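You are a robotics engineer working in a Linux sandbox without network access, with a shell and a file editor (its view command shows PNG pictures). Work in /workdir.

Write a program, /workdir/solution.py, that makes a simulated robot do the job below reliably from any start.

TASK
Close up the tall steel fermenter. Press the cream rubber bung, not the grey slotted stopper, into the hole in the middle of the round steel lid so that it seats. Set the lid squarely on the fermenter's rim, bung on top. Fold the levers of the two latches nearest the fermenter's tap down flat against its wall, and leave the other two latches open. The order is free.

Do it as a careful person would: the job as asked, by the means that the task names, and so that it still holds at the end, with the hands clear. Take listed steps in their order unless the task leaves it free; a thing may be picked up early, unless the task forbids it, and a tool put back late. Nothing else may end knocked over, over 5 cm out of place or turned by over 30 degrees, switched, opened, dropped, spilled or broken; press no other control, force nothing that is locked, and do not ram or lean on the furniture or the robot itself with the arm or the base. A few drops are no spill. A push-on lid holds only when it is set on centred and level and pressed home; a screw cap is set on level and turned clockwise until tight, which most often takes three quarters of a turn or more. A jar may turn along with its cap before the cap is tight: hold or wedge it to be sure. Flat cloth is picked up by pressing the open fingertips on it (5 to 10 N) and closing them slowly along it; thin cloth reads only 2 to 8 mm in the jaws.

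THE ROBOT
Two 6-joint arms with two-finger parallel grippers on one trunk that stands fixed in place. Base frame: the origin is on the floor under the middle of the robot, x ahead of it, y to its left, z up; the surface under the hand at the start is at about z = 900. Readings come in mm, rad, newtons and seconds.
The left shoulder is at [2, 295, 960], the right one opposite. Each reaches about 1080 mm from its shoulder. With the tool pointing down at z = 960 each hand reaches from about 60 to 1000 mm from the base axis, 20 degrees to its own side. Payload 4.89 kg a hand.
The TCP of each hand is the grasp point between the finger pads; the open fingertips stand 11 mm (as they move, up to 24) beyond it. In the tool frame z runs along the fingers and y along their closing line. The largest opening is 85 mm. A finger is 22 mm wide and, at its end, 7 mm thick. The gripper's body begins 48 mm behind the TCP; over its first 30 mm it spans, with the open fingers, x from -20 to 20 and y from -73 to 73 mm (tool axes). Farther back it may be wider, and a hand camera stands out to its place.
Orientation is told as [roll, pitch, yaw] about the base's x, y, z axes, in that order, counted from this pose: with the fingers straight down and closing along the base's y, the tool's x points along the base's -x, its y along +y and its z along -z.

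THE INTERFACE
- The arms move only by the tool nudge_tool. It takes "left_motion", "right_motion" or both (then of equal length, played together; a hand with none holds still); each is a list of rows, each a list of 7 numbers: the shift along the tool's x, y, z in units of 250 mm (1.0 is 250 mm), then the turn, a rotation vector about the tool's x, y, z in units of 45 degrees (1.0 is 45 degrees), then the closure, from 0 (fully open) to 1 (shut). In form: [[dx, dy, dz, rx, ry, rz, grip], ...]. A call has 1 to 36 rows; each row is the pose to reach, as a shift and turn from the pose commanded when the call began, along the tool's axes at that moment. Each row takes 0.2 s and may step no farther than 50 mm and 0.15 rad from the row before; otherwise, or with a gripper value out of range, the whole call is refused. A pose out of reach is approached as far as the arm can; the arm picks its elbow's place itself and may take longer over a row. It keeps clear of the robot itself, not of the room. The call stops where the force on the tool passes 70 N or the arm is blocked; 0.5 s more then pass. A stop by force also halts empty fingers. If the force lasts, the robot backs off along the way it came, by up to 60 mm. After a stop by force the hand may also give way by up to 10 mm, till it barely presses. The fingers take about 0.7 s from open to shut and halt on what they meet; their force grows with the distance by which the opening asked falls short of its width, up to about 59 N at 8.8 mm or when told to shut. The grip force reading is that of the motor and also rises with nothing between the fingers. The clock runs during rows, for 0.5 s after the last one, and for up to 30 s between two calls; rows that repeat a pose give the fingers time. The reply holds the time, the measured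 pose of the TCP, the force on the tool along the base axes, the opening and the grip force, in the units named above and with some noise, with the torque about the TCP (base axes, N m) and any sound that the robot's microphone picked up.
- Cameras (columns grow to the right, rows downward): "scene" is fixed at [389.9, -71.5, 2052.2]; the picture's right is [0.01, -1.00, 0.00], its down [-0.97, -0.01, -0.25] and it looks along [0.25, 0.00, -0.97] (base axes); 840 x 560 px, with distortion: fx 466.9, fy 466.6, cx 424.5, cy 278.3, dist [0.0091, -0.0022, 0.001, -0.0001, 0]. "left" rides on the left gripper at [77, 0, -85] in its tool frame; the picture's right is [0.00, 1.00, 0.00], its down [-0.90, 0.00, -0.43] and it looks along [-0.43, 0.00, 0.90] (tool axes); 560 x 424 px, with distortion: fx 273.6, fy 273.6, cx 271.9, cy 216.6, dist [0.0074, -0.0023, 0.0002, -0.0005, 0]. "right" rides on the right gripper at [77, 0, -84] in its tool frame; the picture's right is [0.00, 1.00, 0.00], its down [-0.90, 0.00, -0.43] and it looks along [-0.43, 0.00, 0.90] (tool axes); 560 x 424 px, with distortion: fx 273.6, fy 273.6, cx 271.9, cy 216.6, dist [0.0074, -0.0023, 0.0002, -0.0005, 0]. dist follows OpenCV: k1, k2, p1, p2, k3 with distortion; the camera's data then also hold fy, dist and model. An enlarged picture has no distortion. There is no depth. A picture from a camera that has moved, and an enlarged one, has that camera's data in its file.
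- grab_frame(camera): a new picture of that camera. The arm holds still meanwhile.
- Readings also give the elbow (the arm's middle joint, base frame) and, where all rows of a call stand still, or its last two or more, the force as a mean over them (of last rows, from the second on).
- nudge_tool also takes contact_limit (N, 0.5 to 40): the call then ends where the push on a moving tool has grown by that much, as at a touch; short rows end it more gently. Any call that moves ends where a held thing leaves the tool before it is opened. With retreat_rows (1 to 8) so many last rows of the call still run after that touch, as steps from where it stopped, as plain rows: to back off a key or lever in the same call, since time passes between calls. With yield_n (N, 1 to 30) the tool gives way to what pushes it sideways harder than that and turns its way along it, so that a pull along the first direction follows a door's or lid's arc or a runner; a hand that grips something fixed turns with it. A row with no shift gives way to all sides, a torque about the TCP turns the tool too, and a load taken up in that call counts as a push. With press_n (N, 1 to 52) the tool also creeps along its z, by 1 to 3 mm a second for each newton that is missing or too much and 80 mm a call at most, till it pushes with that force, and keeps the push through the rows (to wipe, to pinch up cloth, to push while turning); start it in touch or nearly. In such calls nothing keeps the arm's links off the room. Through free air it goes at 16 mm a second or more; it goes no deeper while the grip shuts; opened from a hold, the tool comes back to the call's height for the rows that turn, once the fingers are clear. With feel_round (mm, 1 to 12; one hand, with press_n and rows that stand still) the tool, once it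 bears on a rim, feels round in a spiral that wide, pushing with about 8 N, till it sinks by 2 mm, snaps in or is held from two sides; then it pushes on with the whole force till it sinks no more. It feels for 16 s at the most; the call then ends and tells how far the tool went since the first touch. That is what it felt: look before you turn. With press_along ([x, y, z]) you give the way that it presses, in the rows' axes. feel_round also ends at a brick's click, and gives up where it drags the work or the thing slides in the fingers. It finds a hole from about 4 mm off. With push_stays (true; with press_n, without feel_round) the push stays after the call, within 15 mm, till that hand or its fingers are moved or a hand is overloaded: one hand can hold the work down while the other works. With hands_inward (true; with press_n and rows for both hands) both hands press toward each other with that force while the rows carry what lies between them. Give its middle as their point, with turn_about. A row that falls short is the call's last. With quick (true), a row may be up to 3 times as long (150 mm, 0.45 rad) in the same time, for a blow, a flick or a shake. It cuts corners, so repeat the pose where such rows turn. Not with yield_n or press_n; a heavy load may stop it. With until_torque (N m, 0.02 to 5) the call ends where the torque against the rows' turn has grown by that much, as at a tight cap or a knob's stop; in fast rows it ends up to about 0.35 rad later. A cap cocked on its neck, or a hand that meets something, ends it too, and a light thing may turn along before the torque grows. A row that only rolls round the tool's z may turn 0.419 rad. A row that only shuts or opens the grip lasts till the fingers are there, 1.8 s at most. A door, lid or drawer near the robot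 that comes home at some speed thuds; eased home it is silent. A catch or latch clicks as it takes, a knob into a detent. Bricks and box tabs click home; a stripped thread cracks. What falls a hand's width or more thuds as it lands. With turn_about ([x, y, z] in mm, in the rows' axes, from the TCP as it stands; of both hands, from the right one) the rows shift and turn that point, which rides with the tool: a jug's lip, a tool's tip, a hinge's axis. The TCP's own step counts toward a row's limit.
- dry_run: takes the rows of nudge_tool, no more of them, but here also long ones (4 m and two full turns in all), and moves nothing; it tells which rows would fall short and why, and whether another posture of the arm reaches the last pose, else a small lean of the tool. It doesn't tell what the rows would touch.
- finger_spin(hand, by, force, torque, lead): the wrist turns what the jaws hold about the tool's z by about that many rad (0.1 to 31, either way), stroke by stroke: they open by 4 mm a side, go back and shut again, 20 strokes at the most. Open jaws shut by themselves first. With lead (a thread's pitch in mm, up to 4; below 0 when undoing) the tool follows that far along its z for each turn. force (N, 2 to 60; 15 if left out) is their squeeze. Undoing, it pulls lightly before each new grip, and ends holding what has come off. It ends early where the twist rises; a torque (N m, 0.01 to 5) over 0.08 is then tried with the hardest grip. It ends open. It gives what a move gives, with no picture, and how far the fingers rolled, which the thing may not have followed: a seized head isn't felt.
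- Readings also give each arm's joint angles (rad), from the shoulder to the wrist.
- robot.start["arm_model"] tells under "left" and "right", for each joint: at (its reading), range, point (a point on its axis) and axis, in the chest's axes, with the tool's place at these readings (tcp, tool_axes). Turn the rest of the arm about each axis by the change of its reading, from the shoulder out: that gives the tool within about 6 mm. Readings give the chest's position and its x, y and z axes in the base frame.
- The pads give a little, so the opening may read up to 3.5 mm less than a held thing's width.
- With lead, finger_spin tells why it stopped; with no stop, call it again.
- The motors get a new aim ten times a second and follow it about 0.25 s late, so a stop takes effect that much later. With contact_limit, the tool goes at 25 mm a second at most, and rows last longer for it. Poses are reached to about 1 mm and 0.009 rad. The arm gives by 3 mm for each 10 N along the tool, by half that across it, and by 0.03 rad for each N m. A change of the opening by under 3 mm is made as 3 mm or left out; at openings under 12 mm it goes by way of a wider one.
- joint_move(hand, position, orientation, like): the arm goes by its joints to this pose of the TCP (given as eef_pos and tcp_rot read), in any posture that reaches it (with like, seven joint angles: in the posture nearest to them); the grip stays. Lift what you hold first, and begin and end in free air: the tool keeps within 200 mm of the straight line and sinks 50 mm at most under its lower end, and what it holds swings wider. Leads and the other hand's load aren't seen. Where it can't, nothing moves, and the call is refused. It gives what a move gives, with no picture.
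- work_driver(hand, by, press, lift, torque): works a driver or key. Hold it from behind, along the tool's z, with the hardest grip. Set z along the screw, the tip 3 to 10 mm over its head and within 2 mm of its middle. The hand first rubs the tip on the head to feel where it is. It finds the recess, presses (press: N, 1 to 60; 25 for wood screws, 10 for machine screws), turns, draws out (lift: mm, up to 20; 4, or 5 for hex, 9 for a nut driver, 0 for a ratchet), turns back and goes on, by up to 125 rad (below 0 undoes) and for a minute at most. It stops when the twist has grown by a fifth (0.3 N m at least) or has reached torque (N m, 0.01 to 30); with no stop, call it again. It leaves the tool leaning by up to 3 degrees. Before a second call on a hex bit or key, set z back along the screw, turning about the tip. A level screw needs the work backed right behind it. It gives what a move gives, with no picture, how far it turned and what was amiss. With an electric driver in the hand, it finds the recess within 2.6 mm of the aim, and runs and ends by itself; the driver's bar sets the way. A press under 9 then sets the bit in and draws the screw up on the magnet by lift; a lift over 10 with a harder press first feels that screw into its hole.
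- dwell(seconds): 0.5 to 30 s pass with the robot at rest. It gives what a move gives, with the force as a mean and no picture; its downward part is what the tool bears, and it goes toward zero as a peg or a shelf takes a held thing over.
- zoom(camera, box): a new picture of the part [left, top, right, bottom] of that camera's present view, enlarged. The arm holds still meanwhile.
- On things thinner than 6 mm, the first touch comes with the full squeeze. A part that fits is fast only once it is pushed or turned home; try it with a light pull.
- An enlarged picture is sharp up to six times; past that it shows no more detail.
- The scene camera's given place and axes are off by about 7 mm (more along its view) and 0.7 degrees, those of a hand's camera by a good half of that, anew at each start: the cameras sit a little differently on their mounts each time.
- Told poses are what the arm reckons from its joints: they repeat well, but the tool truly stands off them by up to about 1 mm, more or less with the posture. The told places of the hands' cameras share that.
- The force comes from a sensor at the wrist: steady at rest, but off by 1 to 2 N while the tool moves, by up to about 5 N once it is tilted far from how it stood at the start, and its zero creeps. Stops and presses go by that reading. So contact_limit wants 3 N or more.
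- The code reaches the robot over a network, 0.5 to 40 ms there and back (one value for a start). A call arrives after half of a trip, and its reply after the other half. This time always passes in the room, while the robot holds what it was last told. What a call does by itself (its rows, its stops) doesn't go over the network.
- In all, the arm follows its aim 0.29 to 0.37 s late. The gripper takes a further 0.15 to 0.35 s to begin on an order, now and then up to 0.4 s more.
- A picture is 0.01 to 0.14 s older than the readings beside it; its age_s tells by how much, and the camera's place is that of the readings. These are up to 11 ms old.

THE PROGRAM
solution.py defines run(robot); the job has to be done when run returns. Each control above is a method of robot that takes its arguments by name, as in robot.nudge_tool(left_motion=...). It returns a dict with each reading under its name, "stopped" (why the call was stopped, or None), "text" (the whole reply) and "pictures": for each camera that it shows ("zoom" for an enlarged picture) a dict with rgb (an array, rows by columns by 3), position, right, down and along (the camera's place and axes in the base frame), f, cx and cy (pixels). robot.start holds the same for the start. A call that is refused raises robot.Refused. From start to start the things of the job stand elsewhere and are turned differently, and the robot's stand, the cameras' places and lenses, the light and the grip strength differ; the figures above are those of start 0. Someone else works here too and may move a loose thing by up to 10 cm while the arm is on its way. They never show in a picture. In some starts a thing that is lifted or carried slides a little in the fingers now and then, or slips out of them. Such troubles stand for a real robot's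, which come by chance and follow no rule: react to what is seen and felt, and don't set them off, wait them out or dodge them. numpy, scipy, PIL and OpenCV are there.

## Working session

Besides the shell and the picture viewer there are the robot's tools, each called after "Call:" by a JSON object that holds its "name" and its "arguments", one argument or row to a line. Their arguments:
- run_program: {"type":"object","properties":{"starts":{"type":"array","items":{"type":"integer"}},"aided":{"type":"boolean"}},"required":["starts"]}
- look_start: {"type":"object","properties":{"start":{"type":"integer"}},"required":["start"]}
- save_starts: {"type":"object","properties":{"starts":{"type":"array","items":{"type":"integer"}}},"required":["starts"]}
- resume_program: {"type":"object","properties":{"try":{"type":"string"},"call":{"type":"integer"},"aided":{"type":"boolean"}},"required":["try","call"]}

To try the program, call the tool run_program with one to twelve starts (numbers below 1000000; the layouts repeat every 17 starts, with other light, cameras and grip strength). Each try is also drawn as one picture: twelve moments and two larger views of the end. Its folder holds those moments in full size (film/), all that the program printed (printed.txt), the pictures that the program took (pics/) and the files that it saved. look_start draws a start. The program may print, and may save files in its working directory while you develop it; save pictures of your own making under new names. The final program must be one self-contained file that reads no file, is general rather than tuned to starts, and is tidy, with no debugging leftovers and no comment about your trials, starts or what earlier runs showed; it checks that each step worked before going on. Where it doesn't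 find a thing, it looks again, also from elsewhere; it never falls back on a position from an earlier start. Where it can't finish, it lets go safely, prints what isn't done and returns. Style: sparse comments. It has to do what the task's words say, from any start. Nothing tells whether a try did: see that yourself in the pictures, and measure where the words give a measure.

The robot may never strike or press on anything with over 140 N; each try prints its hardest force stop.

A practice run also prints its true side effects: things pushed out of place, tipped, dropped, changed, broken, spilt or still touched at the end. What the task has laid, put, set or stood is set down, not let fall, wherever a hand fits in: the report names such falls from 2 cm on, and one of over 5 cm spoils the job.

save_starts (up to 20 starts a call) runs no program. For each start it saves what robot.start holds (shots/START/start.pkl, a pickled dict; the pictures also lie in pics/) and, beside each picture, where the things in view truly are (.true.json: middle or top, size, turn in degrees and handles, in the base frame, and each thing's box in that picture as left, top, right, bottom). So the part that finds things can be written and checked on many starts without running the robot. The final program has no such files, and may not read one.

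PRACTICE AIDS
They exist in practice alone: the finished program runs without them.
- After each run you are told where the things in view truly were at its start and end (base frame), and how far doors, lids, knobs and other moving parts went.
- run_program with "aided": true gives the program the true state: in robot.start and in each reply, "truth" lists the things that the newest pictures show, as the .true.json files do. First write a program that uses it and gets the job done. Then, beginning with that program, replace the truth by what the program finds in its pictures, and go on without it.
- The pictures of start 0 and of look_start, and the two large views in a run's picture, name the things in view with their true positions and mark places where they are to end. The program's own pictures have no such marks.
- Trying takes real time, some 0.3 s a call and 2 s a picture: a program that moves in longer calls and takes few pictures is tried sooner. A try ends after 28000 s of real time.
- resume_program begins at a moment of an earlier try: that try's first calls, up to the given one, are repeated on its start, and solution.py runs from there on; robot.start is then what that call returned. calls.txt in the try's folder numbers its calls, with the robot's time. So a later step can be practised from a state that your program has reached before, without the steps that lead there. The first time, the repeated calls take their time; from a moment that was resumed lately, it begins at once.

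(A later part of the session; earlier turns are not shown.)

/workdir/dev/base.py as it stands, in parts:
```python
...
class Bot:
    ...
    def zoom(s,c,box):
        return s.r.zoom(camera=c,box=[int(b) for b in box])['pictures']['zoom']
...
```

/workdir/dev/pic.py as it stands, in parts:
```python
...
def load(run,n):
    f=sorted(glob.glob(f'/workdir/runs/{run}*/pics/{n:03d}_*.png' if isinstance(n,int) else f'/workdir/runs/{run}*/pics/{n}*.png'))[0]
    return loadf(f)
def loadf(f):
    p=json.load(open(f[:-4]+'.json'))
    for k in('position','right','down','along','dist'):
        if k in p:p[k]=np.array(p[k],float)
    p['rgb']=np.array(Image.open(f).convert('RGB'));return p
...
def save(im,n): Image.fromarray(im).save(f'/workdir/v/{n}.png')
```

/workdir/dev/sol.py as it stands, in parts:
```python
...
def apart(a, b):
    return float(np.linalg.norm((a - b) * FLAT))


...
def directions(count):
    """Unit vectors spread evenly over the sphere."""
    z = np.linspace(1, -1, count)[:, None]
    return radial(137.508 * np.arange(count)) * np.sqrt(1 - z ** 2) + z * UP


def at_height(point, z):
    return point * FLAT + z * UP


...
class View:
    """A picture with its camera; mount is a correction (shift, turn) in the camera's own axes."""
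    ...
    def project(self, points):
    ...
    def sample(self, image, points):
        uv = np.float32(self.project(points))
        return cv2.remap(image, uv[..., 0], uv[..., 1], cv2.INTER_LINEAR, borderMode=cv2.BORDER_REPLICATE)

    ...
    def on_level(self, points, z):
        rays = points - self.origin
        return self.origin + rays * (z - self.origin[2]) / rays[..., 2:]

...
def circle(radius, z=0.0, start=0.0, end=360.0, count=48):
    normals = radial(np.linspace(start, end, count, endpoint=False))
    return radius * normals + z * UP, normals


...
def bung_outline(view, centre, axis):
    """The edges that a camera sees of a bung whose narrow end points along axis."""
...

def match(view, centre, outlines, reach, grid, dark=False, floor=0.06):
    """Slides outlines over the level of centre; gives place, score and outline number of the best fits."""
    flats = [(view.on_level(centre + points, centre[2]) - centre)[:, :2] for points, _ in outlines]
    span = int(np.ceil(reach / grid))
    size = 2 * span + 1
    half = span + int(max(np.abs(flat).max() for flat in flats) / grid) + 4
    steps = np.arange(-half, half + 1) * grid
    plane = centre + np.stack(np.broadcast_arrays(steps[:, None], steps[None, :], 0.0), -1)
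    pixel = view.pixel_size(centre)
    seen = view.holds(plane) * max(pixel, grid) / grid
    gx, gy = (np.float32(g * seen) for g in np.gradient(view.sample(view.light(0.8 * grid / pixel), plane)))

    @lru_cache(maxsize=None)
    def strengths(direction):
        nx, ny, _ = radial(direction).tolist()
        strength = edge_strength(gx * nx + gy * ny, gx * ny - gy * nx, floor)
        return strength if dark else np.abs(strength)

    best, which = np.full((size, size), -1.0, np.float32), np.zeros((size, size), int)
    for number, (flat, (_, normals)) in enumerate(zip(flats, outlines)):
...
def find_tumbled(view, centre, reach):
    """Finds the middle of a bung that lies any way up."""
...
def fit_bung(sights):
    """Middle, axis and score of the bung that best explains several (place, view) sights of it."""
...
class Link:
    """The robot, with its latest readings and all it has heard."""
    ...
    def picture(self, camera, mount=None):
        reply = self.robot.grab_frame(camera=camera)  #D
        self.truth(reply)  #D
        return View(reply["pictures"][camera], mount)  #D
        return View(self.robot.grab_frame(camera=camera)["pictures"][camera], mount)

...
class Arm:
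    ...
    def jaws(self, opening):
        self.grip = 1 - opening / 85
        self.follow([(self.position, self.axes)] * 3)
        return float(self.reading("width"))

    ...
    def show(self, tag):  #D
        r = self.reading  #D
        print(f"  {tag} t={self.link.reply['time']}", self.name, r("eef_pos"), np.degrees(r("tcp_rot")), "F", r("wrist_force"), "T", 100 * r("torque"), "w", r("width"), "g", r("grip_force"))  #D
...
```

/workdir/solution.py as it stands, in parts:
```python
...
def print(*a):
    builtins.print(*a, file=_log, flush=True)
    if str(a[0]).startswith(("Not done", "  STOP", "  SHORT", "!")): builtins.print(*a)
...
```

```bash
cd /workdir/runs; ls; for s in 17 18 14; do echo == $s; grep -v -E '^     (hole|cream|rim|bung) ' 014_start$s/log.txt | head -30; done; cat 014_start17/calls.txt | tail -50 | cut -c1-220 | head -40
```

```text
002_start0
003_start0
004_start0
005_start0
006_start0
007_start0
008_start0
008_start13
008_start6
008_start9
009_start1
009_start4
010_start1
010_start4
011_start1
011_start4
012_start10
012_start11
012_start12
012_start2
012_start3
012_start5
012_start7
012_start8
013_start10
013_start3
013_start5
014_start14
014_start15
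014_start16
014_start17
014_start18
014_start19
014_start20
014_start21
== 17
      TRUE 5.3 fermenter lid [474.0, -51.0, 915.0] 0 [900.0, 931.0]
      TRUE 5.3 fermenter rim [867.0, -63.0, 1217.0] None None
      TRUE 9.4 drilled bung [500.0, 130.0, 912.0] 0 [900.0, 925.0]
  MOUNT left 6 [-0.3  1.4 -1. ] [-0.1  0.2 -0.3] mark [473.2 -51.6 929. ] res 0.75
  STOP 34.4 stopped in row 3 (left hand): the held thing left the tool; the commanded pose is now the measured one
  bung gripped t=34.4 left [498.3 129.2 936.9] [0.2 0.3 0.1] F [-0.4  0.4  0.1] T [-3. -5.  0.] w 32.9 g 0.1
      TRUE 46.8 drilled bung [500.0, 130.0, 913.0] 0 [900.0, 925.0]
Not done: case ([500.0, 130.0, 913.0], 0, [900.0, 925.0])
== 18
      TRUE 5.1 fermenter lid [421.0, -137.0, 915.0] 0 [900.0, 931.0]
      TRUE 5.1 fermenter rim [817.0, -63.0, 1217.0] None None
      TRUE 9.9 drilled bung [450.0, 130.0, 912.0] 0 [900.0, 925.0]
  MOUNT left 6 [  5.9   0.6 -10.6] [0.  0.  0.2] mark [ 420.  -136.2  929.1] res 1.47
  STOP 36.0 stopped in row 3 (left hand): the held thing left the tool; the commanded pose is now the measured one
  bung gripped t=36.0 left [448.9 130.1 937.1] [ 0.   0.2 -0.1] F [-0.5  1.   2.7] T [-9.  2.  1.] w 34.5 g 7.0
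  bung lifted t=37.7 left [448.5 130.3 976.2] [-0.1  0.1 -0.1] F [-0.2  0.  -0.5] T [ 0. -2. -1.] w 34.5 g 9.0
   41.3 heard: click
  SHORT left [ 570.3  -32.9 1026.3] [ 568.1  -30.  1011.6]
  bung carried t=50.0 left [ 568.3  -29.9 1011.5] [-0.1  0.1  0. ] F [0.3 0.5 0.2] T [-6.  4.  1.] w 60.0 g 0.0
      TRUE 56.9 fermenter rim [855.0, -95.0, 1217.0] None None
      TRUE 60.0 drilled bung [580.0, -102.0, 917.0] 84 [895.0, 938.0]
Not done: case ([580.0, -102.0, 917.0], 84, [895.0, 938.0])
== 14
      TRUE 4.9 fermenter lid [455.0, -31.0, 915.0] 0 [900.0, 931.0]
      TRUE 4.9 fermenter rim [867.0, -13.0, 1217.0] None None
      TRUE 9.2 drilled bung [500.0, 180.0, 912.0] 0 [900.0, 925.0]
  MOUNT left 6 [3.  3.2 8.5] [-0.2 -0.2 -0. ] mark [454.9 -31.7 928.9] res 1.06
  bung gripped t=35.0 left [499.8 179.4 936.7] [0.1 0.  0. ] F [-0.4  0.4  0.8] T [-5. -2.  1.] w 34.6 g 8.5
  bung lifted t=36.6 left [499.2 179.9 975.6] [0.1 0.  0. ] F [-0.8  0.1 -0.2] T [  0. -10.   0.] w 34.6 g 7.7
  bung carried t=45.6 left [ 475.5   71.9 1026. ] [-0.1 -0.3 -0.1] F [ 0.3  0.5 -0.2] T [-6.  5. -1.] w 60.4 g 0.0
      TRUE 54.9 drilled bung [503.0, 63.0, 925.0] 83 [900.0, 950.0]
Not done: case ([503.0, 63.0, 925.0], 83, [900.0, 950.0])
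9 12.3 s nudge_tool
10 12.3 s grab_frame
11 12.3 s zoom
12 14.6 s nudge_tool
13 14.6 s grab_frame
14 14.7 s zoom
15 16.9 s nudge_tool
16 16.9 s grab_frame
17 17.0 s zoom
18 19.2 s nudge_tool
19 19.2 s grab_frame
20 19.3 s zoom
21 22.3 s nudge_tool
22 22.3 s grab_frame
23 22.4 s zoom
24 24.1 s nudge_tool
25 27.1 s nudge_tool
26 27.1 s grab_frame
27 27.2 s zoom
28 28.8 s nudge_tool
29 28.8 s grab_frame
30 29.0 s zoom
31 32.2 s nudge_tool
32 34.4 s nudge_tool
33 35.8 s nudge_tool
34 37.3 s nudge_tool
35 38.5 s nudge_tool
36 40.3 s nudge_tool
37 43.5 s nudge_tool
38 43.5 s grab_frame
39 43.5 s zoom
40 46.8 s nudge_tool
41 46.8 s grab_frame
42 48.0 s nudge_tool
43 48.0 s grab_frame
44 49.4 s nudge_tool
45 49.5 s grab_frame
46 49.5 s zoom
47 52.7 s nudge_tool
48 52.7 s grab_frame
```

```bash
cd /workdir/dev; ls; cat pic.py mont.py; cat t8.py; python3 -c "
import json;T=json.load(open('T.json'));print(T['0'] if '0' in T else T[0])"
```

```text
T.json
base.py
build.sh
e1.py
e2.py
e3.py
e4.py
e5.py
e6.py
e7.py
kin.py
mont.py
pic.py
sol.py
sol_v1.py
t1.py
t2.py
t3.py
t4.py
t5.py
t6.py
t7.py
t8.py
vis.py
import json,glob,numpy as np,cv2
from PIL import Image
def load(run,n):
    f=sorted(glob.glob(f'/workdir/runs/{run}*/pics/{n:03d}_*.png' if isinstance(n,int) else f'/workdir/runs/{run}*/pics/{n}*.png'))[0]
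    return loadf(f)
def loadf(f):
    p=json.load(open(f[:-4]+'.json'))
    for k in('position','right','down','along','dist'):
        if k in p:p[k]=np.array(p[k],float)
    p['rgb']=np.array(Image.open(f).convert('RGB'));return p
def project(pic,P):
    d=np.asarray(P,float)-pic['position']
    z=d@pic['along']
    return np.stack([pic['cx']+pic['f']*(d@pic['right'])/z,pic['cy']+pic.get('fy',pic['f'])*(d@pic['down'])/z],-1)
def plane(pic,o,a,b,ra,rb,k,grid=10):
    A,B=np.meshgrid(np.arange(ra[0],ra[1],1/k),np.arange(rb[1],rb[0],-1/k))
    uv=project(pic,np.array(o)+A[...,None]*np.array(a)+B[...,None]*np.array(b)).astype(np.float32)
    im=cv2.remap(pic['rgb'],uv[...,0],uv[...,1],cv2.INTER_CUBIC)
    if grid:
        o=im.copy()
        for x in range(int(np.ceil(ra[0]/grid))*grid,int(ra[1]),grid):
            X=int((x-ra[0])*k);cv2.line(o,(X,0),(X,9999),(255,255,0),1);cv2.putText(im,str(x),(X+2,10),0,.35,(255,0,0))
        for y in range(int(np.ceil(rb[0]/grid))*grid,int(rb[1]),grid):
            Y=int((rb[1]-y)*k);cv2.line(o,(0,Y),(9999,Y),(255,255,0),1);cv2.putText(im,str(y),(2,Y-2),0,.35,(255,0,0))
        im=cv2.addWeighted(im,.75,o,.25,0)
    return im
def save(im,n): Image.fromarray(im).save(f'/workdir/v/{n}.png')
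import sys,glob,numpy as np
from PIL import Image,ImageDraw
def mont(files,out,cols=3,flip=False,size=(560,424)):
    W,H=size;rows=(len(files)+cols-1)//cols
    M=Image.new('RGB',(W*cols,H*rows))
    for i,f in enumerate(files):
        im=Image.open(f).convert('RGB')
        if flip and 'scene' not in f: im=im.rotate(180)
        im.thumbnail((W,H));ImageDraw.Draw(im).text((4,4),'/'.join(f.split('/')[-3::2]),fill=(255,255,0))
        M.paste(im,(W*(i%cols),H*(i//cols)))
    M.save(out)
if __name__=='__main__':
    run,out,cols,flip=sys.argv[1:5]
    fs=[]
    for n in sys.argv[5:]: fs+=sorted(glob.glob(f'/workdir/runs/{run}*/pics/{n.zfill(3) if n.isdigit() else n}*.png'))
    mont(fs,f'/workdir/v/{out}.png',int(cols),flip=='1')
from sol import *
from pic import load
import time
t=time.time()
v=View(load('012_start10',51));find_tumbled(v,np.array([510,-50,925.]),250);print(time.time()-t)
v=View(load('013_start5','*scene'));t=time.time()
m=np.array([1.4,-2.2,-11.2,.005,0,.002])
S=[]
for n in (31,34):
    p=find_tumbled(View(load('010_start1',n),m),np.array([450,130,925.]),50)
    v=View(load('010_start1',n+1),m);S.append((find_tumbled(v,p[0],4)[0],v));print(time.time()-t)
print(fit_bung(S),time.time()-t)
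{'F': [867.0, -63.0, 1217.0], 'L': [474.0, -51.0, 931], 'B': [500.0, 130.0, 925]}
```

```bash
cd /workdir/dev; cat > e8.py <<'E'

def run(robot):
    link = Link.__new__(Link); link.robot, link.reply, link.sounds = robot, robot.start, []
    arm = Arm.__new__(Arm); arm.link, arm.name, arm.mount = link, "left", None
    for o in (32, 32, 32, 60, 31, 31, 60, 30, 30, 60, 40, 31, 31, 60, 28, 28):
        arm.jaws(o); arm.show(f"o={o}")
        if o==32: link.picture("left")
E
cat sol.py e8.py > ../solution.py
```

```text
(no output)
```

Call:
{"name": "resume_program", "arguments": {
  "try": "014_start17",
  "call": 31,
  "aided": true
}}

```text
start 17: the program ran to its end; ended at 58 s after 19 calls; force stops 0; side effects: bung is still touched; picture: runs/015_start17/film.png
truly, at the start (base frame, mm): fermenter lid middle [474.0, -51.0, 915.0], turned -90.0 degrees; fermenter rim top [867.0, -63.0, 1217.0], turned -90.0 degrees; front right lid latch middle [779.0, -191.0, 1188.0], turned to 100.0 degrees (shut 0.0, open 100.0); front left lid latch middle [739.0, 25.0, 1188.0], turned to 100.0 degrees (shut 0.0, open 100.0); front left latch bail middle [731.0, 31.0, 1227.0], turned to -118.0 degrees (shut 0.0, open -118.0); front right latch bail middle [773.0, -199.0, 1227.0], turned to -118.0 degrees (shut 0.0, open -118.0)
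truly, at the end (base frame, mm): fermenter lid middle [474.0, -51.0, 915.0], turned -90.0 degrees; fermenter rim top [867.0, -63.0, 1217.0], turned -90.0 degrees; front right lid latch middle [779.0, -191.0, 1188.0], turned to 100.0 degrees (shut 0.0, open 100.0); front left lid latch middle [739.0, 25.0, 1188.0], turned to 100.0 degrees (shut 0.0, open 100.0); drilled bung middle [500.0, 130.0, 913.0], turned -90.0 degrees; pint glass middle [690.0, 180.0, 975.0], turned -90.0 degrees; airlock middle [675.0, 332.0, 915.0], turned -99.0 degrees; airlock bell middle [694.0, 329.0, 913.0], turned -99.0 degrees; airlock cap middle [729.0, 323.0, 916.0], turned -99.0 degrees; fermenter valve lever middle [713.0, -69.0, 1019.0], turned to 0.0 degrees (shut 0.0, open 90.0); front left latch bail middle [731.0, 31.0, 1227.0], turned to -118.0 degrees (shut 0.0, open -118.0); fermenter middle [838.0, -73.0, 1058.0], turned -71.0 degrees
truly, parts that move: front right lid latch turns from 0 (shut) to 100 (open) degrees: 100 at the start, 100 to 100 on the way, 100 at the end; front left lid latch turns from 0 (shut) to 100 (open) degrees: 100 at the start, 100 to 100 on the way, 100 at the end; front left latch bail turns from 0 (shut) to -118 (open) degrees: -118 at the start, -118 to -118 on the way, -118 at the end; front right latch bail turns from 0 (shut) to -118 (open) degrees: -118 at the start, -118 to -118 on the way, -118 at the end; fermenter valve lever turns from 0 (shut) to 90 (open) degrees: 0 at the start, 0 to 0 on the way, 0 at the end; back left lid latch turns from 0 (shut) to 100 (open) degrees: 100 at the start, 100 to 100 on the way, 100 at the end; back left latch bail turns from 0 (shut) to -118 (open) degrees: -118 at the start, -118 to -118 on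 the way, -118 at the end
  STOP 34.4 stopped in row 3 (left hand): the held thing left the tool; the commanded pose is now the measured one
  o=32 t=34.4 left [498.5 129.4 936.8] [0.2 0.3 0.1] F [-0.4  0.4  0.1] T [-3. -5.  0.] w 32.9 g 0.1
      TRUE 34.4 fermenter lid [474.0, -51.0, 915.0] 0 [900.0, 931.0]
      TRUE 34.4 fermenter rim [867.0, -63.0, 1217.0] None None
      TRUE 34.4 drilled bung [500.0, 130.0, 913.0] 0 [900.0, 925.0]
  o=32 t=35.7 left [498.6 129.4 936.8] [0.2 0.3 0.1] F [-0.4  0.2  0.3] T [-1. -6.  1.] w 34.5 g 8.7
  o=32 t=36.9 left [498.6 129.4 936.8] [0.2 0.3 0.1] F [-0.5  0.2  0.2] T [-2. -8.  0.] w 34.5 g 8.8
  o=60 t=38.5 left [498.6 129.4 936.8] [0.2 0.3 0.1] F [-0.3  0.3  0.4] T [-3. -4.  0.] w 60.0 g 0.1
  o=31 t=40.4 left [498.6 129.4 937.1] [0.2 0.3 0.1] F [-0.2  0.3  1.1] T [-5. -5.  0.] w 34.0 g 10.5
  o=31 t=41.6 left [498.6 129.4 937.1] [0.2 0.3 0.1] F [0.  0.  1.2] T [-2. -5.  1.] w 34.0 g 11.7
  o=60 t=43.2 left [498.7 129.4 937.1] [0.2 0.3 0.1] F [-0.2  0.3  0.4] T [-3. -3.  0.] w 59.6 g 0.1
  o=30 t=45.2 left [498.7 129.4 937.5] [0.2 0.2 0.1] F [-0.6  0.3  3. ] T [ 2. -5.  0.] w 33.6 g 17.7
  o=30 t=46.4 left [498.7 129.4 937.5] [0.2 0.2 0.1] F [-0.6  0.4  2.9] T [ 0. -5.  0.] w 33.6 g 17.0
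  o=60 t=48.2 left [498.6 129.4 936.6] [0.2 0.2 0.1] F [-0.4  0.2  0.2] T [-2. -5.  0.] w 60.0 g 0.1
  o=40 t=50.1 left [498.6 129.4 936.6] [0.2 0.2 0.1] F [-0.2  0.2  0.6] T [-3. -4.  1.] w 40.0 g 0.1
  o=31 t=51.7 left [498.6 129.4 936.8] [0.2 0.2 0.1] F [-0.1  0.2  1.5] T [-1. -4.  0.] w 34.0 g 11.1
  o=31 t=52.9 left [498.6 129.4 936.8] [0.2 0.2 0.1] F [-0.2  0.2  1.2] T [-1. -5.  0.] w 34.0 g 11.2
  o=60 t=54.7 left [498.6 129.4 936.9] [0.2 0.2 0.1] F [-0.2 -0.1  0.4] T [ 2. -3.  0.] w 59.6 g 0.1
  o=28 t=57.1 left [498.7 129.3 937.4] [0.3 0.2 0.1] F [-0.2  0.1  0.6] T [ 0. -3.  0.] w 32.9 g 29.7
  o=28 t=58.4 left [498.7 129.3 937.4] [0.3 0.2 0.1] F [-0.2  0.   0.5] T [ 0. -3.  0.] w 32.9 g 29.1
```

```bash
cd /workdir/dev; cat > t9.py <<'E'
from sol import *
import sol
from pic import loadf
import glob,json,time
sol.note=lambda *a:None
for s in (14,15,16,17,18,19,20,21):
    d=f'/workdir/runs/014_start{s}'
    c=json.load(open(d+'/case.json'));print(s,c)
    print([f.split('/')[-1] for f in sorted(glob.glob(d+'/pics/*.png'))[-11:]])
E
python3 t9.py; cat /workdir/runs/014_start14/solution.py 2>/dev/null | tail -40; ls /workdir/runs/014_start14
```

```text
14 {'mount': [2.9809473478477098, 3.17091433219424, 8.49757316756292, -0.003024170643280303, -0.0030220754108852823, -0.0003829626037558435], 'truth': [[503.0, 63.0, 925.0], 83, [900.0, 950.0]], 'guess': [475.5, 71.9, 1026.0], 'table': 899.7279611376107}
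['056_left.png', '057_zoom.png', '059_left.png', '060_zoom.png', '063_left.png', '064_zoom.png', '066_left.png', '067_zoom.png', '068_left.png', '069_right.png', '070_scene.png']
15 {'mount': [2.234704874104069, -1.4879733075846497, 3.025241830887792, -0.0016051460243575982, -0.0023239291044450687, 0.004205545855268255], 'truth': [[550.0, 16.0, 925.0], 84, [900.0, 950.0]], 'guess': [551.2, -2.1, 1026.4], 'table': 899.7771483770357}
['057_left.png', '058_zoom.png', '060_left.png', '061_zoom.png', '064_left.png', '065_zoom.png', '067_left.png', '068_zoom.png', '069_left.png', '070_right.png', '071_scene.png']
16 {'mount': [0.5538462858255696, 3.552141847276899, -7.884617466086711, 0.0003966324625843456, 0.005960449403708188, 0.001041612340367776], 'truth': [[357.0, 76.0, 925.0], 84, [898.0, 951.0]], 'guess': [365.1, 126.0, 1025.7], 'table': 899.753162435721}
['056_left.png', '057_zoom.png', '059_left.png', '060_zoom.png', '063_left.png', '064_zoom.png', '066_left.png', '067_zoom.png', '068_left.png', '069_right.png', '070_scene.png']
17 {'mount': [-0.2807914079776509, 1.4166864296516166, -1.0238802961009845, -0.001110297449945352, 0.003305420896442667, -0.005989040272386072], 'truth': [[500.0, 130.0, 913.0], 0, [900.0, 925.0]], 'guess': [499.08846770423247, 129.52846053225292, 924.8429994978885], 'table': 899.8429994978885}
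['053_left.png', '054_zoom.png', '056_left.png', '057_zoom.png', '060_left.png', '061_zoom.png', '063_left.png', '064_zoom.png', '065_left.png', '066_right.png', '067_scene.png']
18 {'mount': [5.899452663962986, 0.5619449661208381, -10.568943205845626, 0.0007288299932201967, 5.2758879246588994e-05, 0.0037052446946533807], 'truth': [[580.0, -102.0, 917.0], 84, [895.0, 938.0]], 'guess': [568.3, -29.9, 1011.5], 'table': 899.9495043756958}
['061_left.png', '062_zoom.png', '064_left.png', '065_zoom.png', '068_left.png', '069_zoom.png', '071_left.png', '072_zoom.png', '073_left.png', '074_right.png', '075_scene.png']
19 {'mount': [2.2000493948608533, 3.627090927064134, -0.743206675730003, 0.001218801811416532, -0.003796101814267561, -0.005678213387622984], 'truth': [[497.0, -63.0, 931.0], 24, [910.0, 951.0]], 'guess': [505.5, -70.1, 1025.5], 'table': 900.2370817347254}
['058_left.png', '059_zoom.png', '061_left.png', '062_zoom.png', '065_left.png', '066_zoom.png', '068_left.png', '069_zoom.png', '070_left.png', '071_right.png', '072_scene.png']
20 {'mount': [1.6214381558873008, -2.5174997666289016, -8.640664755725988, 0.0016788199544811961, -0.002237444572402161, -0.006219509939890153], 'truth': [[465.0, -34.0, 923.0], 173, [908.0, 938.0]], 'guess': [461.2, -115.1, 1024.4], 'table': 899.9301861262222}
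['058_left.png', '059_zoom.png', '061_left.png', '062_zoom.png', '065_left.png', '066_zoom.png', '068_left.png', '069_zoom.png', '070_left.png', '071_right.png', '072_scene.png']
21 {'mount': [-0.39736329595963926, 3.1419491247097437, 4.4821943628083, -0.0024667202975472736, -0.002790279819761764, 0.0024409860641405167], 'truth': [[543.0, 41.0, 925.0], 84, [899.0, 951.0]], 'guess': [522.2, 48.5, 1025.5], 'table': 899.9715353279439}
['056_left.png', '057_zoom.png', '059_left.png', '060_zoom.png', '063_left.png', '064_zoom.png', '066_left.png', '067_zoom.png', '068_left.png', '069_right.png', '070_scene.png']
        arm.park()

    def close_latches(self):
        for latch in self.latches[:2]:
            self.fold(latch)
        print("  LEVERS", match_around(self.fermenter_view(), self.seen_rim, OPEN_LEVER, self.latches) * 100)  #D


def run(robot):
    job = Job(robot)
    try:
        job.rim = job.search(find_rim, RIM_HEIGHT, "the fermenter")
        job.seat_bung()
        job.set_lid()
        job.close_latches()
    except (Trouble, robot.Refused) as trouble:
        print("Not done:", trouble)
        for camera in ("left", "right", "scene"): job.link.picture(camera)  #D


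import builtins
_log = open("log.txt", "w")
def print(*a):
    builtins.print(*a, file=_log, flush=True)
    if str(a[0]).startswith(("Not done", "  STOP", "  SHORT", "!")): builtins.print(*a)
Job.set_lid = Job.close_latches = lambda self: None
def _study(self, arm):
    views = self.overviews(self.bung); next(views)
    c = np.array(self.link.seen["drilled bung"][0])
    for _ in range(2):
        arm.go(c + 200 * UP, tool()); self.link.picture(arm.name)
        c = np.array(self.link.seen["drilled bung"][0])
    for heading, lean in ((0, 0), (-75, -40), (75, -40), (0, 25)):
        axes = tool(heading)
        arm.go(self.keep_off(c + [5, -6, 0] - axes @ [lean, 0, 160], 280), axes)
        w = self.link.picture(arm.name, arm.mount); self.link.enlarged(arm.name, w.box(c, 4))
    import json
    json.dump(dict(mount=list(arm.mount), truth=self.link.seen["drilled bung"], guess=list(self.bung), table=self.table), open("case.json", "w"))
    raise Trouble(f"case {self.link.seen['drilled bung']}")
Job.study_bung = _study
calls.txt
case.json
film
film.png
log.txt
pics
printed.txt
solution.py
```

```bash
cd /workdir/dev; python3 - <<'E'
import re
s=open('sol.py').read()
s=s.replace("""    gx, gy = (np.float32(g * seen) for g in np.gradient(view.sample(view.light(0.8 * grid / pixel), plane)))
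""","""    light = view.sample(view.light(0.8 * grid / pixel), plane)
    if crisp:
        light = light - cv2.GaussianBlur(light, (0, 0), 3 * max(pixel / grid, 1))
    gx, gy = (np.float32(g * seen) for g in np.gradient(light))
""").replace("dark=False, floor=0.06):\n    \"\"\"Slides","dark=False, floor=0.06, crisp=False):\n    \"\"\"Slides")
open('sol.py','w').write(s)
E
cat > t9.py <<'E'
from sol import *
import sol,sys
from pic import loadf
import glob,json,time
sol.note=lambda *a:None
D=directions(300)
def ft(view,centre,reach,grid,floor,crisp):
    outlines = [bung_outline(view, centre, axis) for axis in D]
    return match(view, centre, outlines, reach, grid, floor=floor,crisp=crisp)
for s in (14,15,16,17,18,19,20,21):
    d=f'/workdir/runs/014_start{s}'
    c=json.load(open(d+'/case.json'));tr=np.array(c['truth'][0]);m=np.array(c['mount'])
    Z=sorted(glob.glob(d+'/pics/*zoom.png'))[-5:]
    W=sorted(glob.glob(d+'/pics/*left.png'))[-5:-1]
    for name,f,mm,reach,grid in [('scene',Z[0],None,220,1.0),('wide',W[0],m,50,.8),('wide',W[1],m,50,.8),('zoom',Z[1],m,10,.7),('zoom',Z[2],m,10,.7)]:
        v=View(loadf(f),mm);out=[]
        for floor,crisp in ((.02,False),(.02,True),(.05,False),(.05,True)):
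            F=ft(v,tr+[3,-2,0],reach,grid,floor,crisp)
            lim=22 if name=='scene' else 5
            good=[x[1] for x in F if apart(x[0],tr)<lim];bad=[x[1] for x in F if apart(x[0],tr)>lim+12]
            out.append(f"{max(good+[0]):.2f}/{max(bad+[0]):.2f}")
        print(s,name,out,flush=True)
E
time python3 t9.py
```

```text
14 scene ['0.82/0.77', '0.80/0.82', '0.73/0.71', '0.67/0.74']
14 wide ['0.93/0.67', '0.90/0.61', '0.89/0.55', '0.83/0.51']
14 wide ['0.87/0.66', '0.79/0.57', '0.79/0.53', '0.67/0.45']
14 zoom ['0.87/0.00', '0.81/0.00', '0.80/0.00', '0.68/0.00']
14 zoom ['0.81/0.00', '0.76/0.00', '0.70/0.00', '0.58/0.00']
15 scene ['0.00/0.77', '0.00/0.85', '0.00/0.72', '0.00/0.74']
15 wide ['0.92/0.68', '0.89/0.58', '0.89/0.60', '0.81/0.50']
15 wide ['0.91/0.71', '0.86/0.58', '0.85/0.56', '0.75/0.46']
15 zoom ['0.88/0.00', '0.85/0.00', '0.79/0.00', '0.73/0.00']
15 zoom ['0.89/0.00', '0.85/0.00', '0.79/0.00', '0.71/0.00']
16 scene ['0.85/0.78', '0.82/0.81', '0.76/0.71', '0.71/0.71']
16 wide ['0.91/0.73', '0.89/0.69', '0.85/0.64', '0.81/0.60']
16 wide ['0.00/0.73', '0.00/0.69', '0.56/0.61', '0.00/0.58']
16 zoom ['0.87/0.00', '0.86/0.00', '0.81/0.00', '0.76/0.00']
16 zoom ['0.79/0.00', '0.75/0.00', '0.65/0.00', '0.56/0.00']
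17 scene ['0.97/0.80', '0.96/0.81', '0.93/0.74', '0.89/0.72']
17 wide ['0.97/0.63', '0.92/0.56', '0.91/0.47', '0.83/0.39']
17 wide ['0.94/0.72', '0.87/0.61', '0.86/0.58', '0.00/0.42']
17 zoom ['0.97/0.00', '0.94/0.00', '0.90/0.00', '0.79/0.00']
17 zoom ['0.91/0.00', '0.86/0.00', '0.81/0.00', '0.71/0.00']
18 scene ['0.79/0.86', '0.00/0.82', '0.67/0.78', '0.00/0.74']
18 wide ['0.77/0.68', '0.72/0.63', '0.62/0.61', '0.52/0.53']
18 wide ['0.76/0.69', '0.75/0.65', '0.61/0.63', '0.56/0.58']
18 zoom ['0.77/0.00', '0.61/0.00', '0.59/0.00', '0.42/0.00']
18 zoom ['0.73/0.00', '0.65/0.00', '0.56/0.00', '0.44/0.00']
19 scene ['0.93/0.77', '0.84/0.82', '0.82/0.70', '0.67/0.73']
19 wide ['0.95/0.71', '0.91/0.58', '0.88/0.54', '0.80/0.45']
19 wide ['0.97/0.82', '0.95/0.59', '0.92/0.65', '0.87/0.50']
19 zoom ['0.92/0.00', '0.87/0.00', '0.81/0.00', '0.69/0.00']
19 zoom ['0.95/0.00', '0.91/0.00', '0.86/0.00', '0.77/0.00']
20 scene ['0.93/0.80', '0.86/0.83', '0.84/0.72', '0.73/0.72']
20 wide ['0.97/0.67', '0.90/0.57', '0.90/0.53', '0.79/0.42']
20 wide ['0.88/0.74', '0.84/0.61', '0.76/0.58', '0.68/0.47']
20 zoom ['0.91/0.00', '0.81/0.00', '0.80/0.00', '0.64/0.00']
20 zoom ['0.83/0.00', '0.79/0.00', '0.69/0.00', '0.62/0.00']
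21 scene ['0.86/0.81', '0.81/0.83', '0.77/0.76', '0.68/0.73']
21 wide ['0.80/0.67', '0.74/0.61', '0.70/0.58', '0.62/0.50']
21 wide ['0.78/0.69', '0.73/0.60', '0.66/0.56', '0.58/0.49']
21 zoom ['0.83/0.00', '0.78/0.00', '0.72/0.00', '0.63/0.00']
21 zoom ['0.67/0.00', '0.63/0.00', '0.54/0.00', '0.47/0.00']
real	1m44.511s
user	1m42.777s
sys	0m0.669s
```

```bash
cd /workdir/dev; cat > t10.py <<'E'
from sol import *
from pic import loadf,save
import glob,json
T=[]
for s in (14,15,16,17,18,19,20,21):
    d=f'/workdir/runs/014_start{s}'
    c=json.load(open(d+'/case.json'));tr=np.array(c['truth'][0]);m=np.array(c['mount'])
    Z=sorted(glob.glob(d+'/pics/*zoom.png'))[-5:]
    W=sorted(glob.glob(d+'/pics/*left.png'))[-5:-1]
    row=[]
    for f in (Z[0],W[0]):
        im=loadf(f)['rgb'];im=cv2.resize(im,(420,280) if f==Z[0] else (370,280),interpolation=cv2.INTER_AREA)
        l=np.log(cv2.GaussianBlur(np.float32(im),(0,0),1.5)+15);ch=l[...,0]-l[...,2];ch-=np.median(ch)
        row+= [im,np.repeat(np.uint8(np.clip(128+600*ch,0,255))[...,None],3,2)]
    T.append(np.hstack(row))
save(np.vstack(T[:4]),'c1');save(np.vstack(T[4:]),'c2')
E
python3 t10.py
```

```text
(no output)
```

View /workdir/v/c1.png

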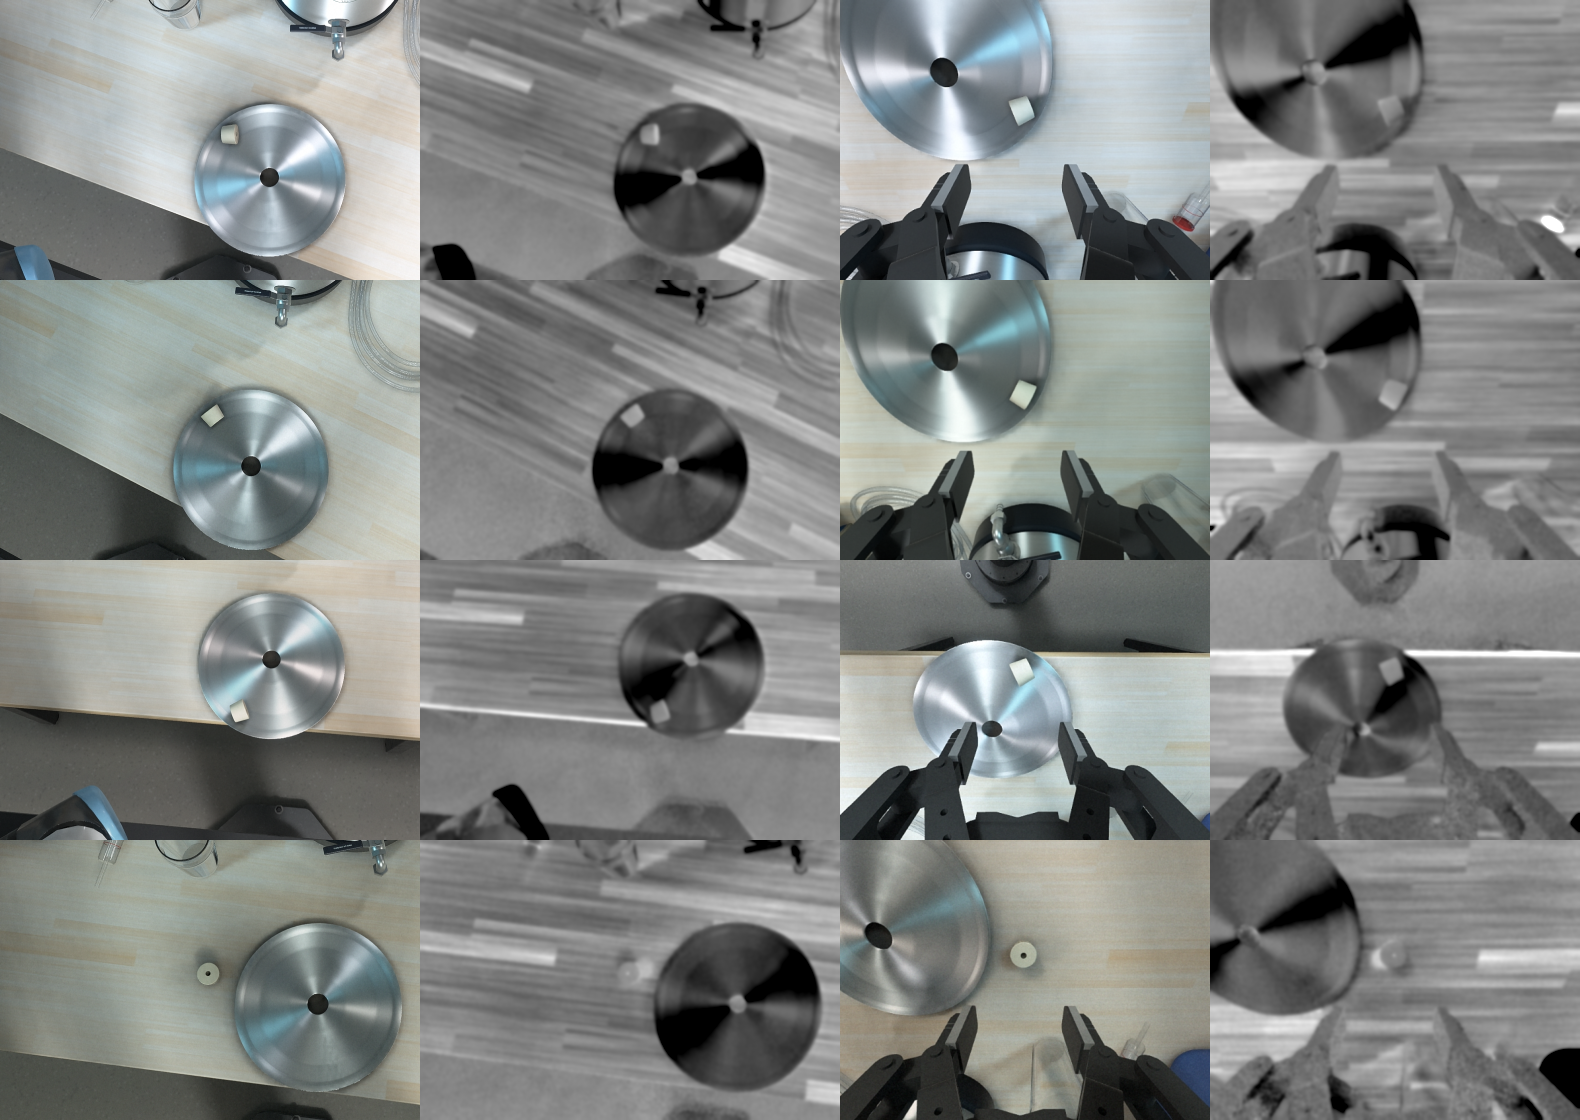

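View /workdir/v/c2.png

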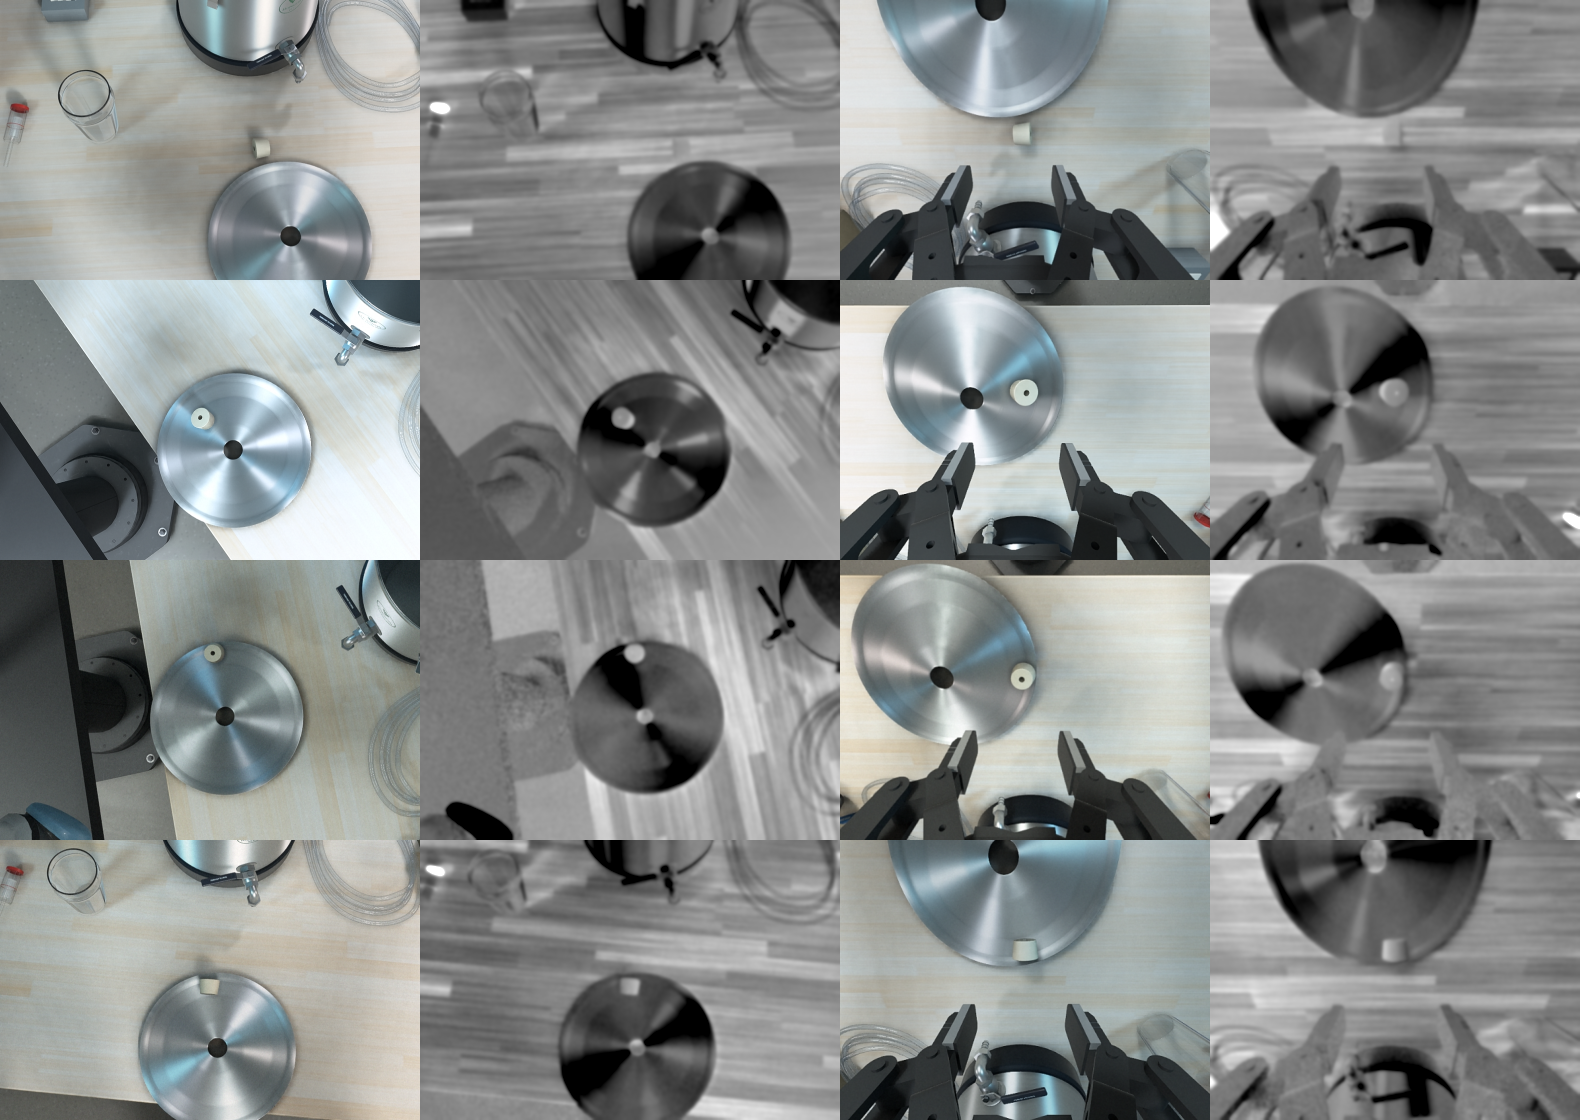

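```bash
cd /workdir/dev; python3 - <<'E'
s=open('sol.py').read()
s=s.replace("""    light = view.sample(view.light(0.8 * grid / pixel), plane)
    if crisp:
        light = light - cv2.GaussianBlur(light, (0, 0), 3 * max(pixel / grid, 1))
    gx, gy = (np.float32(g * seen) for g in np.gradient(light))
""","""    gx, gy = (np.float32(g * seen) for g in np.gradient(view.sample(view.light(0.8 * grid / pixel), plane)))
""").replace("floor=0.06, crisp=False):","floor=0.06):")
open('sol.py','w').write(s)
E
cat > t11.py <<'E'
from sol import *
import sol,sys
from pic import loadf,save
import glob,json,time
sol.note=lambda *a:None
rows=[]
for s in (14,15,16,17,18,19,20,21):
    d=f'/workdir/runs/014_start{s}'
    c=json.load(open(d+'/case.json'));tr=np.array(c['truth'][0]);m=np.array(c['mount'])
    Z=sorted(glob.glob(d+'/pics/*zoom.png'))[-4:]
    S=[];t=time.time();g=at_height(tr,925)
    for f in Z:
        v=View(loadf(f),m);p=find_tumbled(v,at_height(v.on_level(tr,925),925)+[2,-2,0],4)
        if p:S.append((p[0],v))
    mid,ax,sc=fit_bung(S)
    print(s,len(S),mid,ax*100,'lean',np.degrees(np.arccos(-ax[2])).round(),round(sc,2),c['truth'],round(time.time()-t),flush=True)
    row=[]
    for f in Z:
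        v=View(loadf(f),m);im=v.pic['rgb'].copy()
        for u in v.project(mid+bung_outline(v,mid,ax)[0]):cv2.circle(im,tuple(int(x) for x in u),2,(255,0,0),-1)
        row.append(cv2.resize(im[62:362,130:430],(200,200),interpolation=cv2.INTER_AREA))
    rows.append(np.hstack(row))
save(np.hstack([np.vstack(rows[:4]),np.vstack(rows[4:])]),'fit')
E
python3 t11.py
```

```text
14 4 [502.5  61.8 924.3] [-35.   92.8 -12.8] lean 83.0 0.91 [[503.0, 63.0, 925.0], 83, [900.0, 950.0]] 9
15 4 [549.7  16.7 924.2] [-45.  -88.6 -11. ] lean 84.0 0.93 [[550.0, 16.0, 925.0], 84, [900.0, 950.0]] 8
16 4 [356.7  76.1 924.5] [-42.8  89.7 -11. ] lean 84.0 0.87 [[357.0, 76.0, 925.0], 84, [898.0, 951.0]] 8
17 4 [501.2 129.4 912.9] [ 18.1  -1.3 -98.3] lean 10.0 0.87 [[500.0, 130.0, 913.0], 0, [900.0, 925.0]] 8
18 4 [ 579.9 -101.2  916. ] [ 10.5 -99.   -9.7] lean 84.0 0.77 [[580.0, -102.0, 917.0], 84, [895.0, 938.0]] 8
19 4 [496.7 -63.3 930.6] [ 14.2 -33.  -93.3] lean 21.0 0.92 [[497.0, -63.0, 931.0], 24, [910.0, 951.0]] 8
20 4 [464.5 -34.5 923.1] [ -3.1 -15.3  98.8] lean 171.0 0.92 [[465.0, -34.0, 923.0], 173, [908.0, 938.0]] 8
21 4 [542.6  40.6 923.2] [-99.   -2.3 -14.1] lean 82.0 0.86 [[543.0, 41.0, 925.0], 84, [899.0, 951.0]] 9
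```

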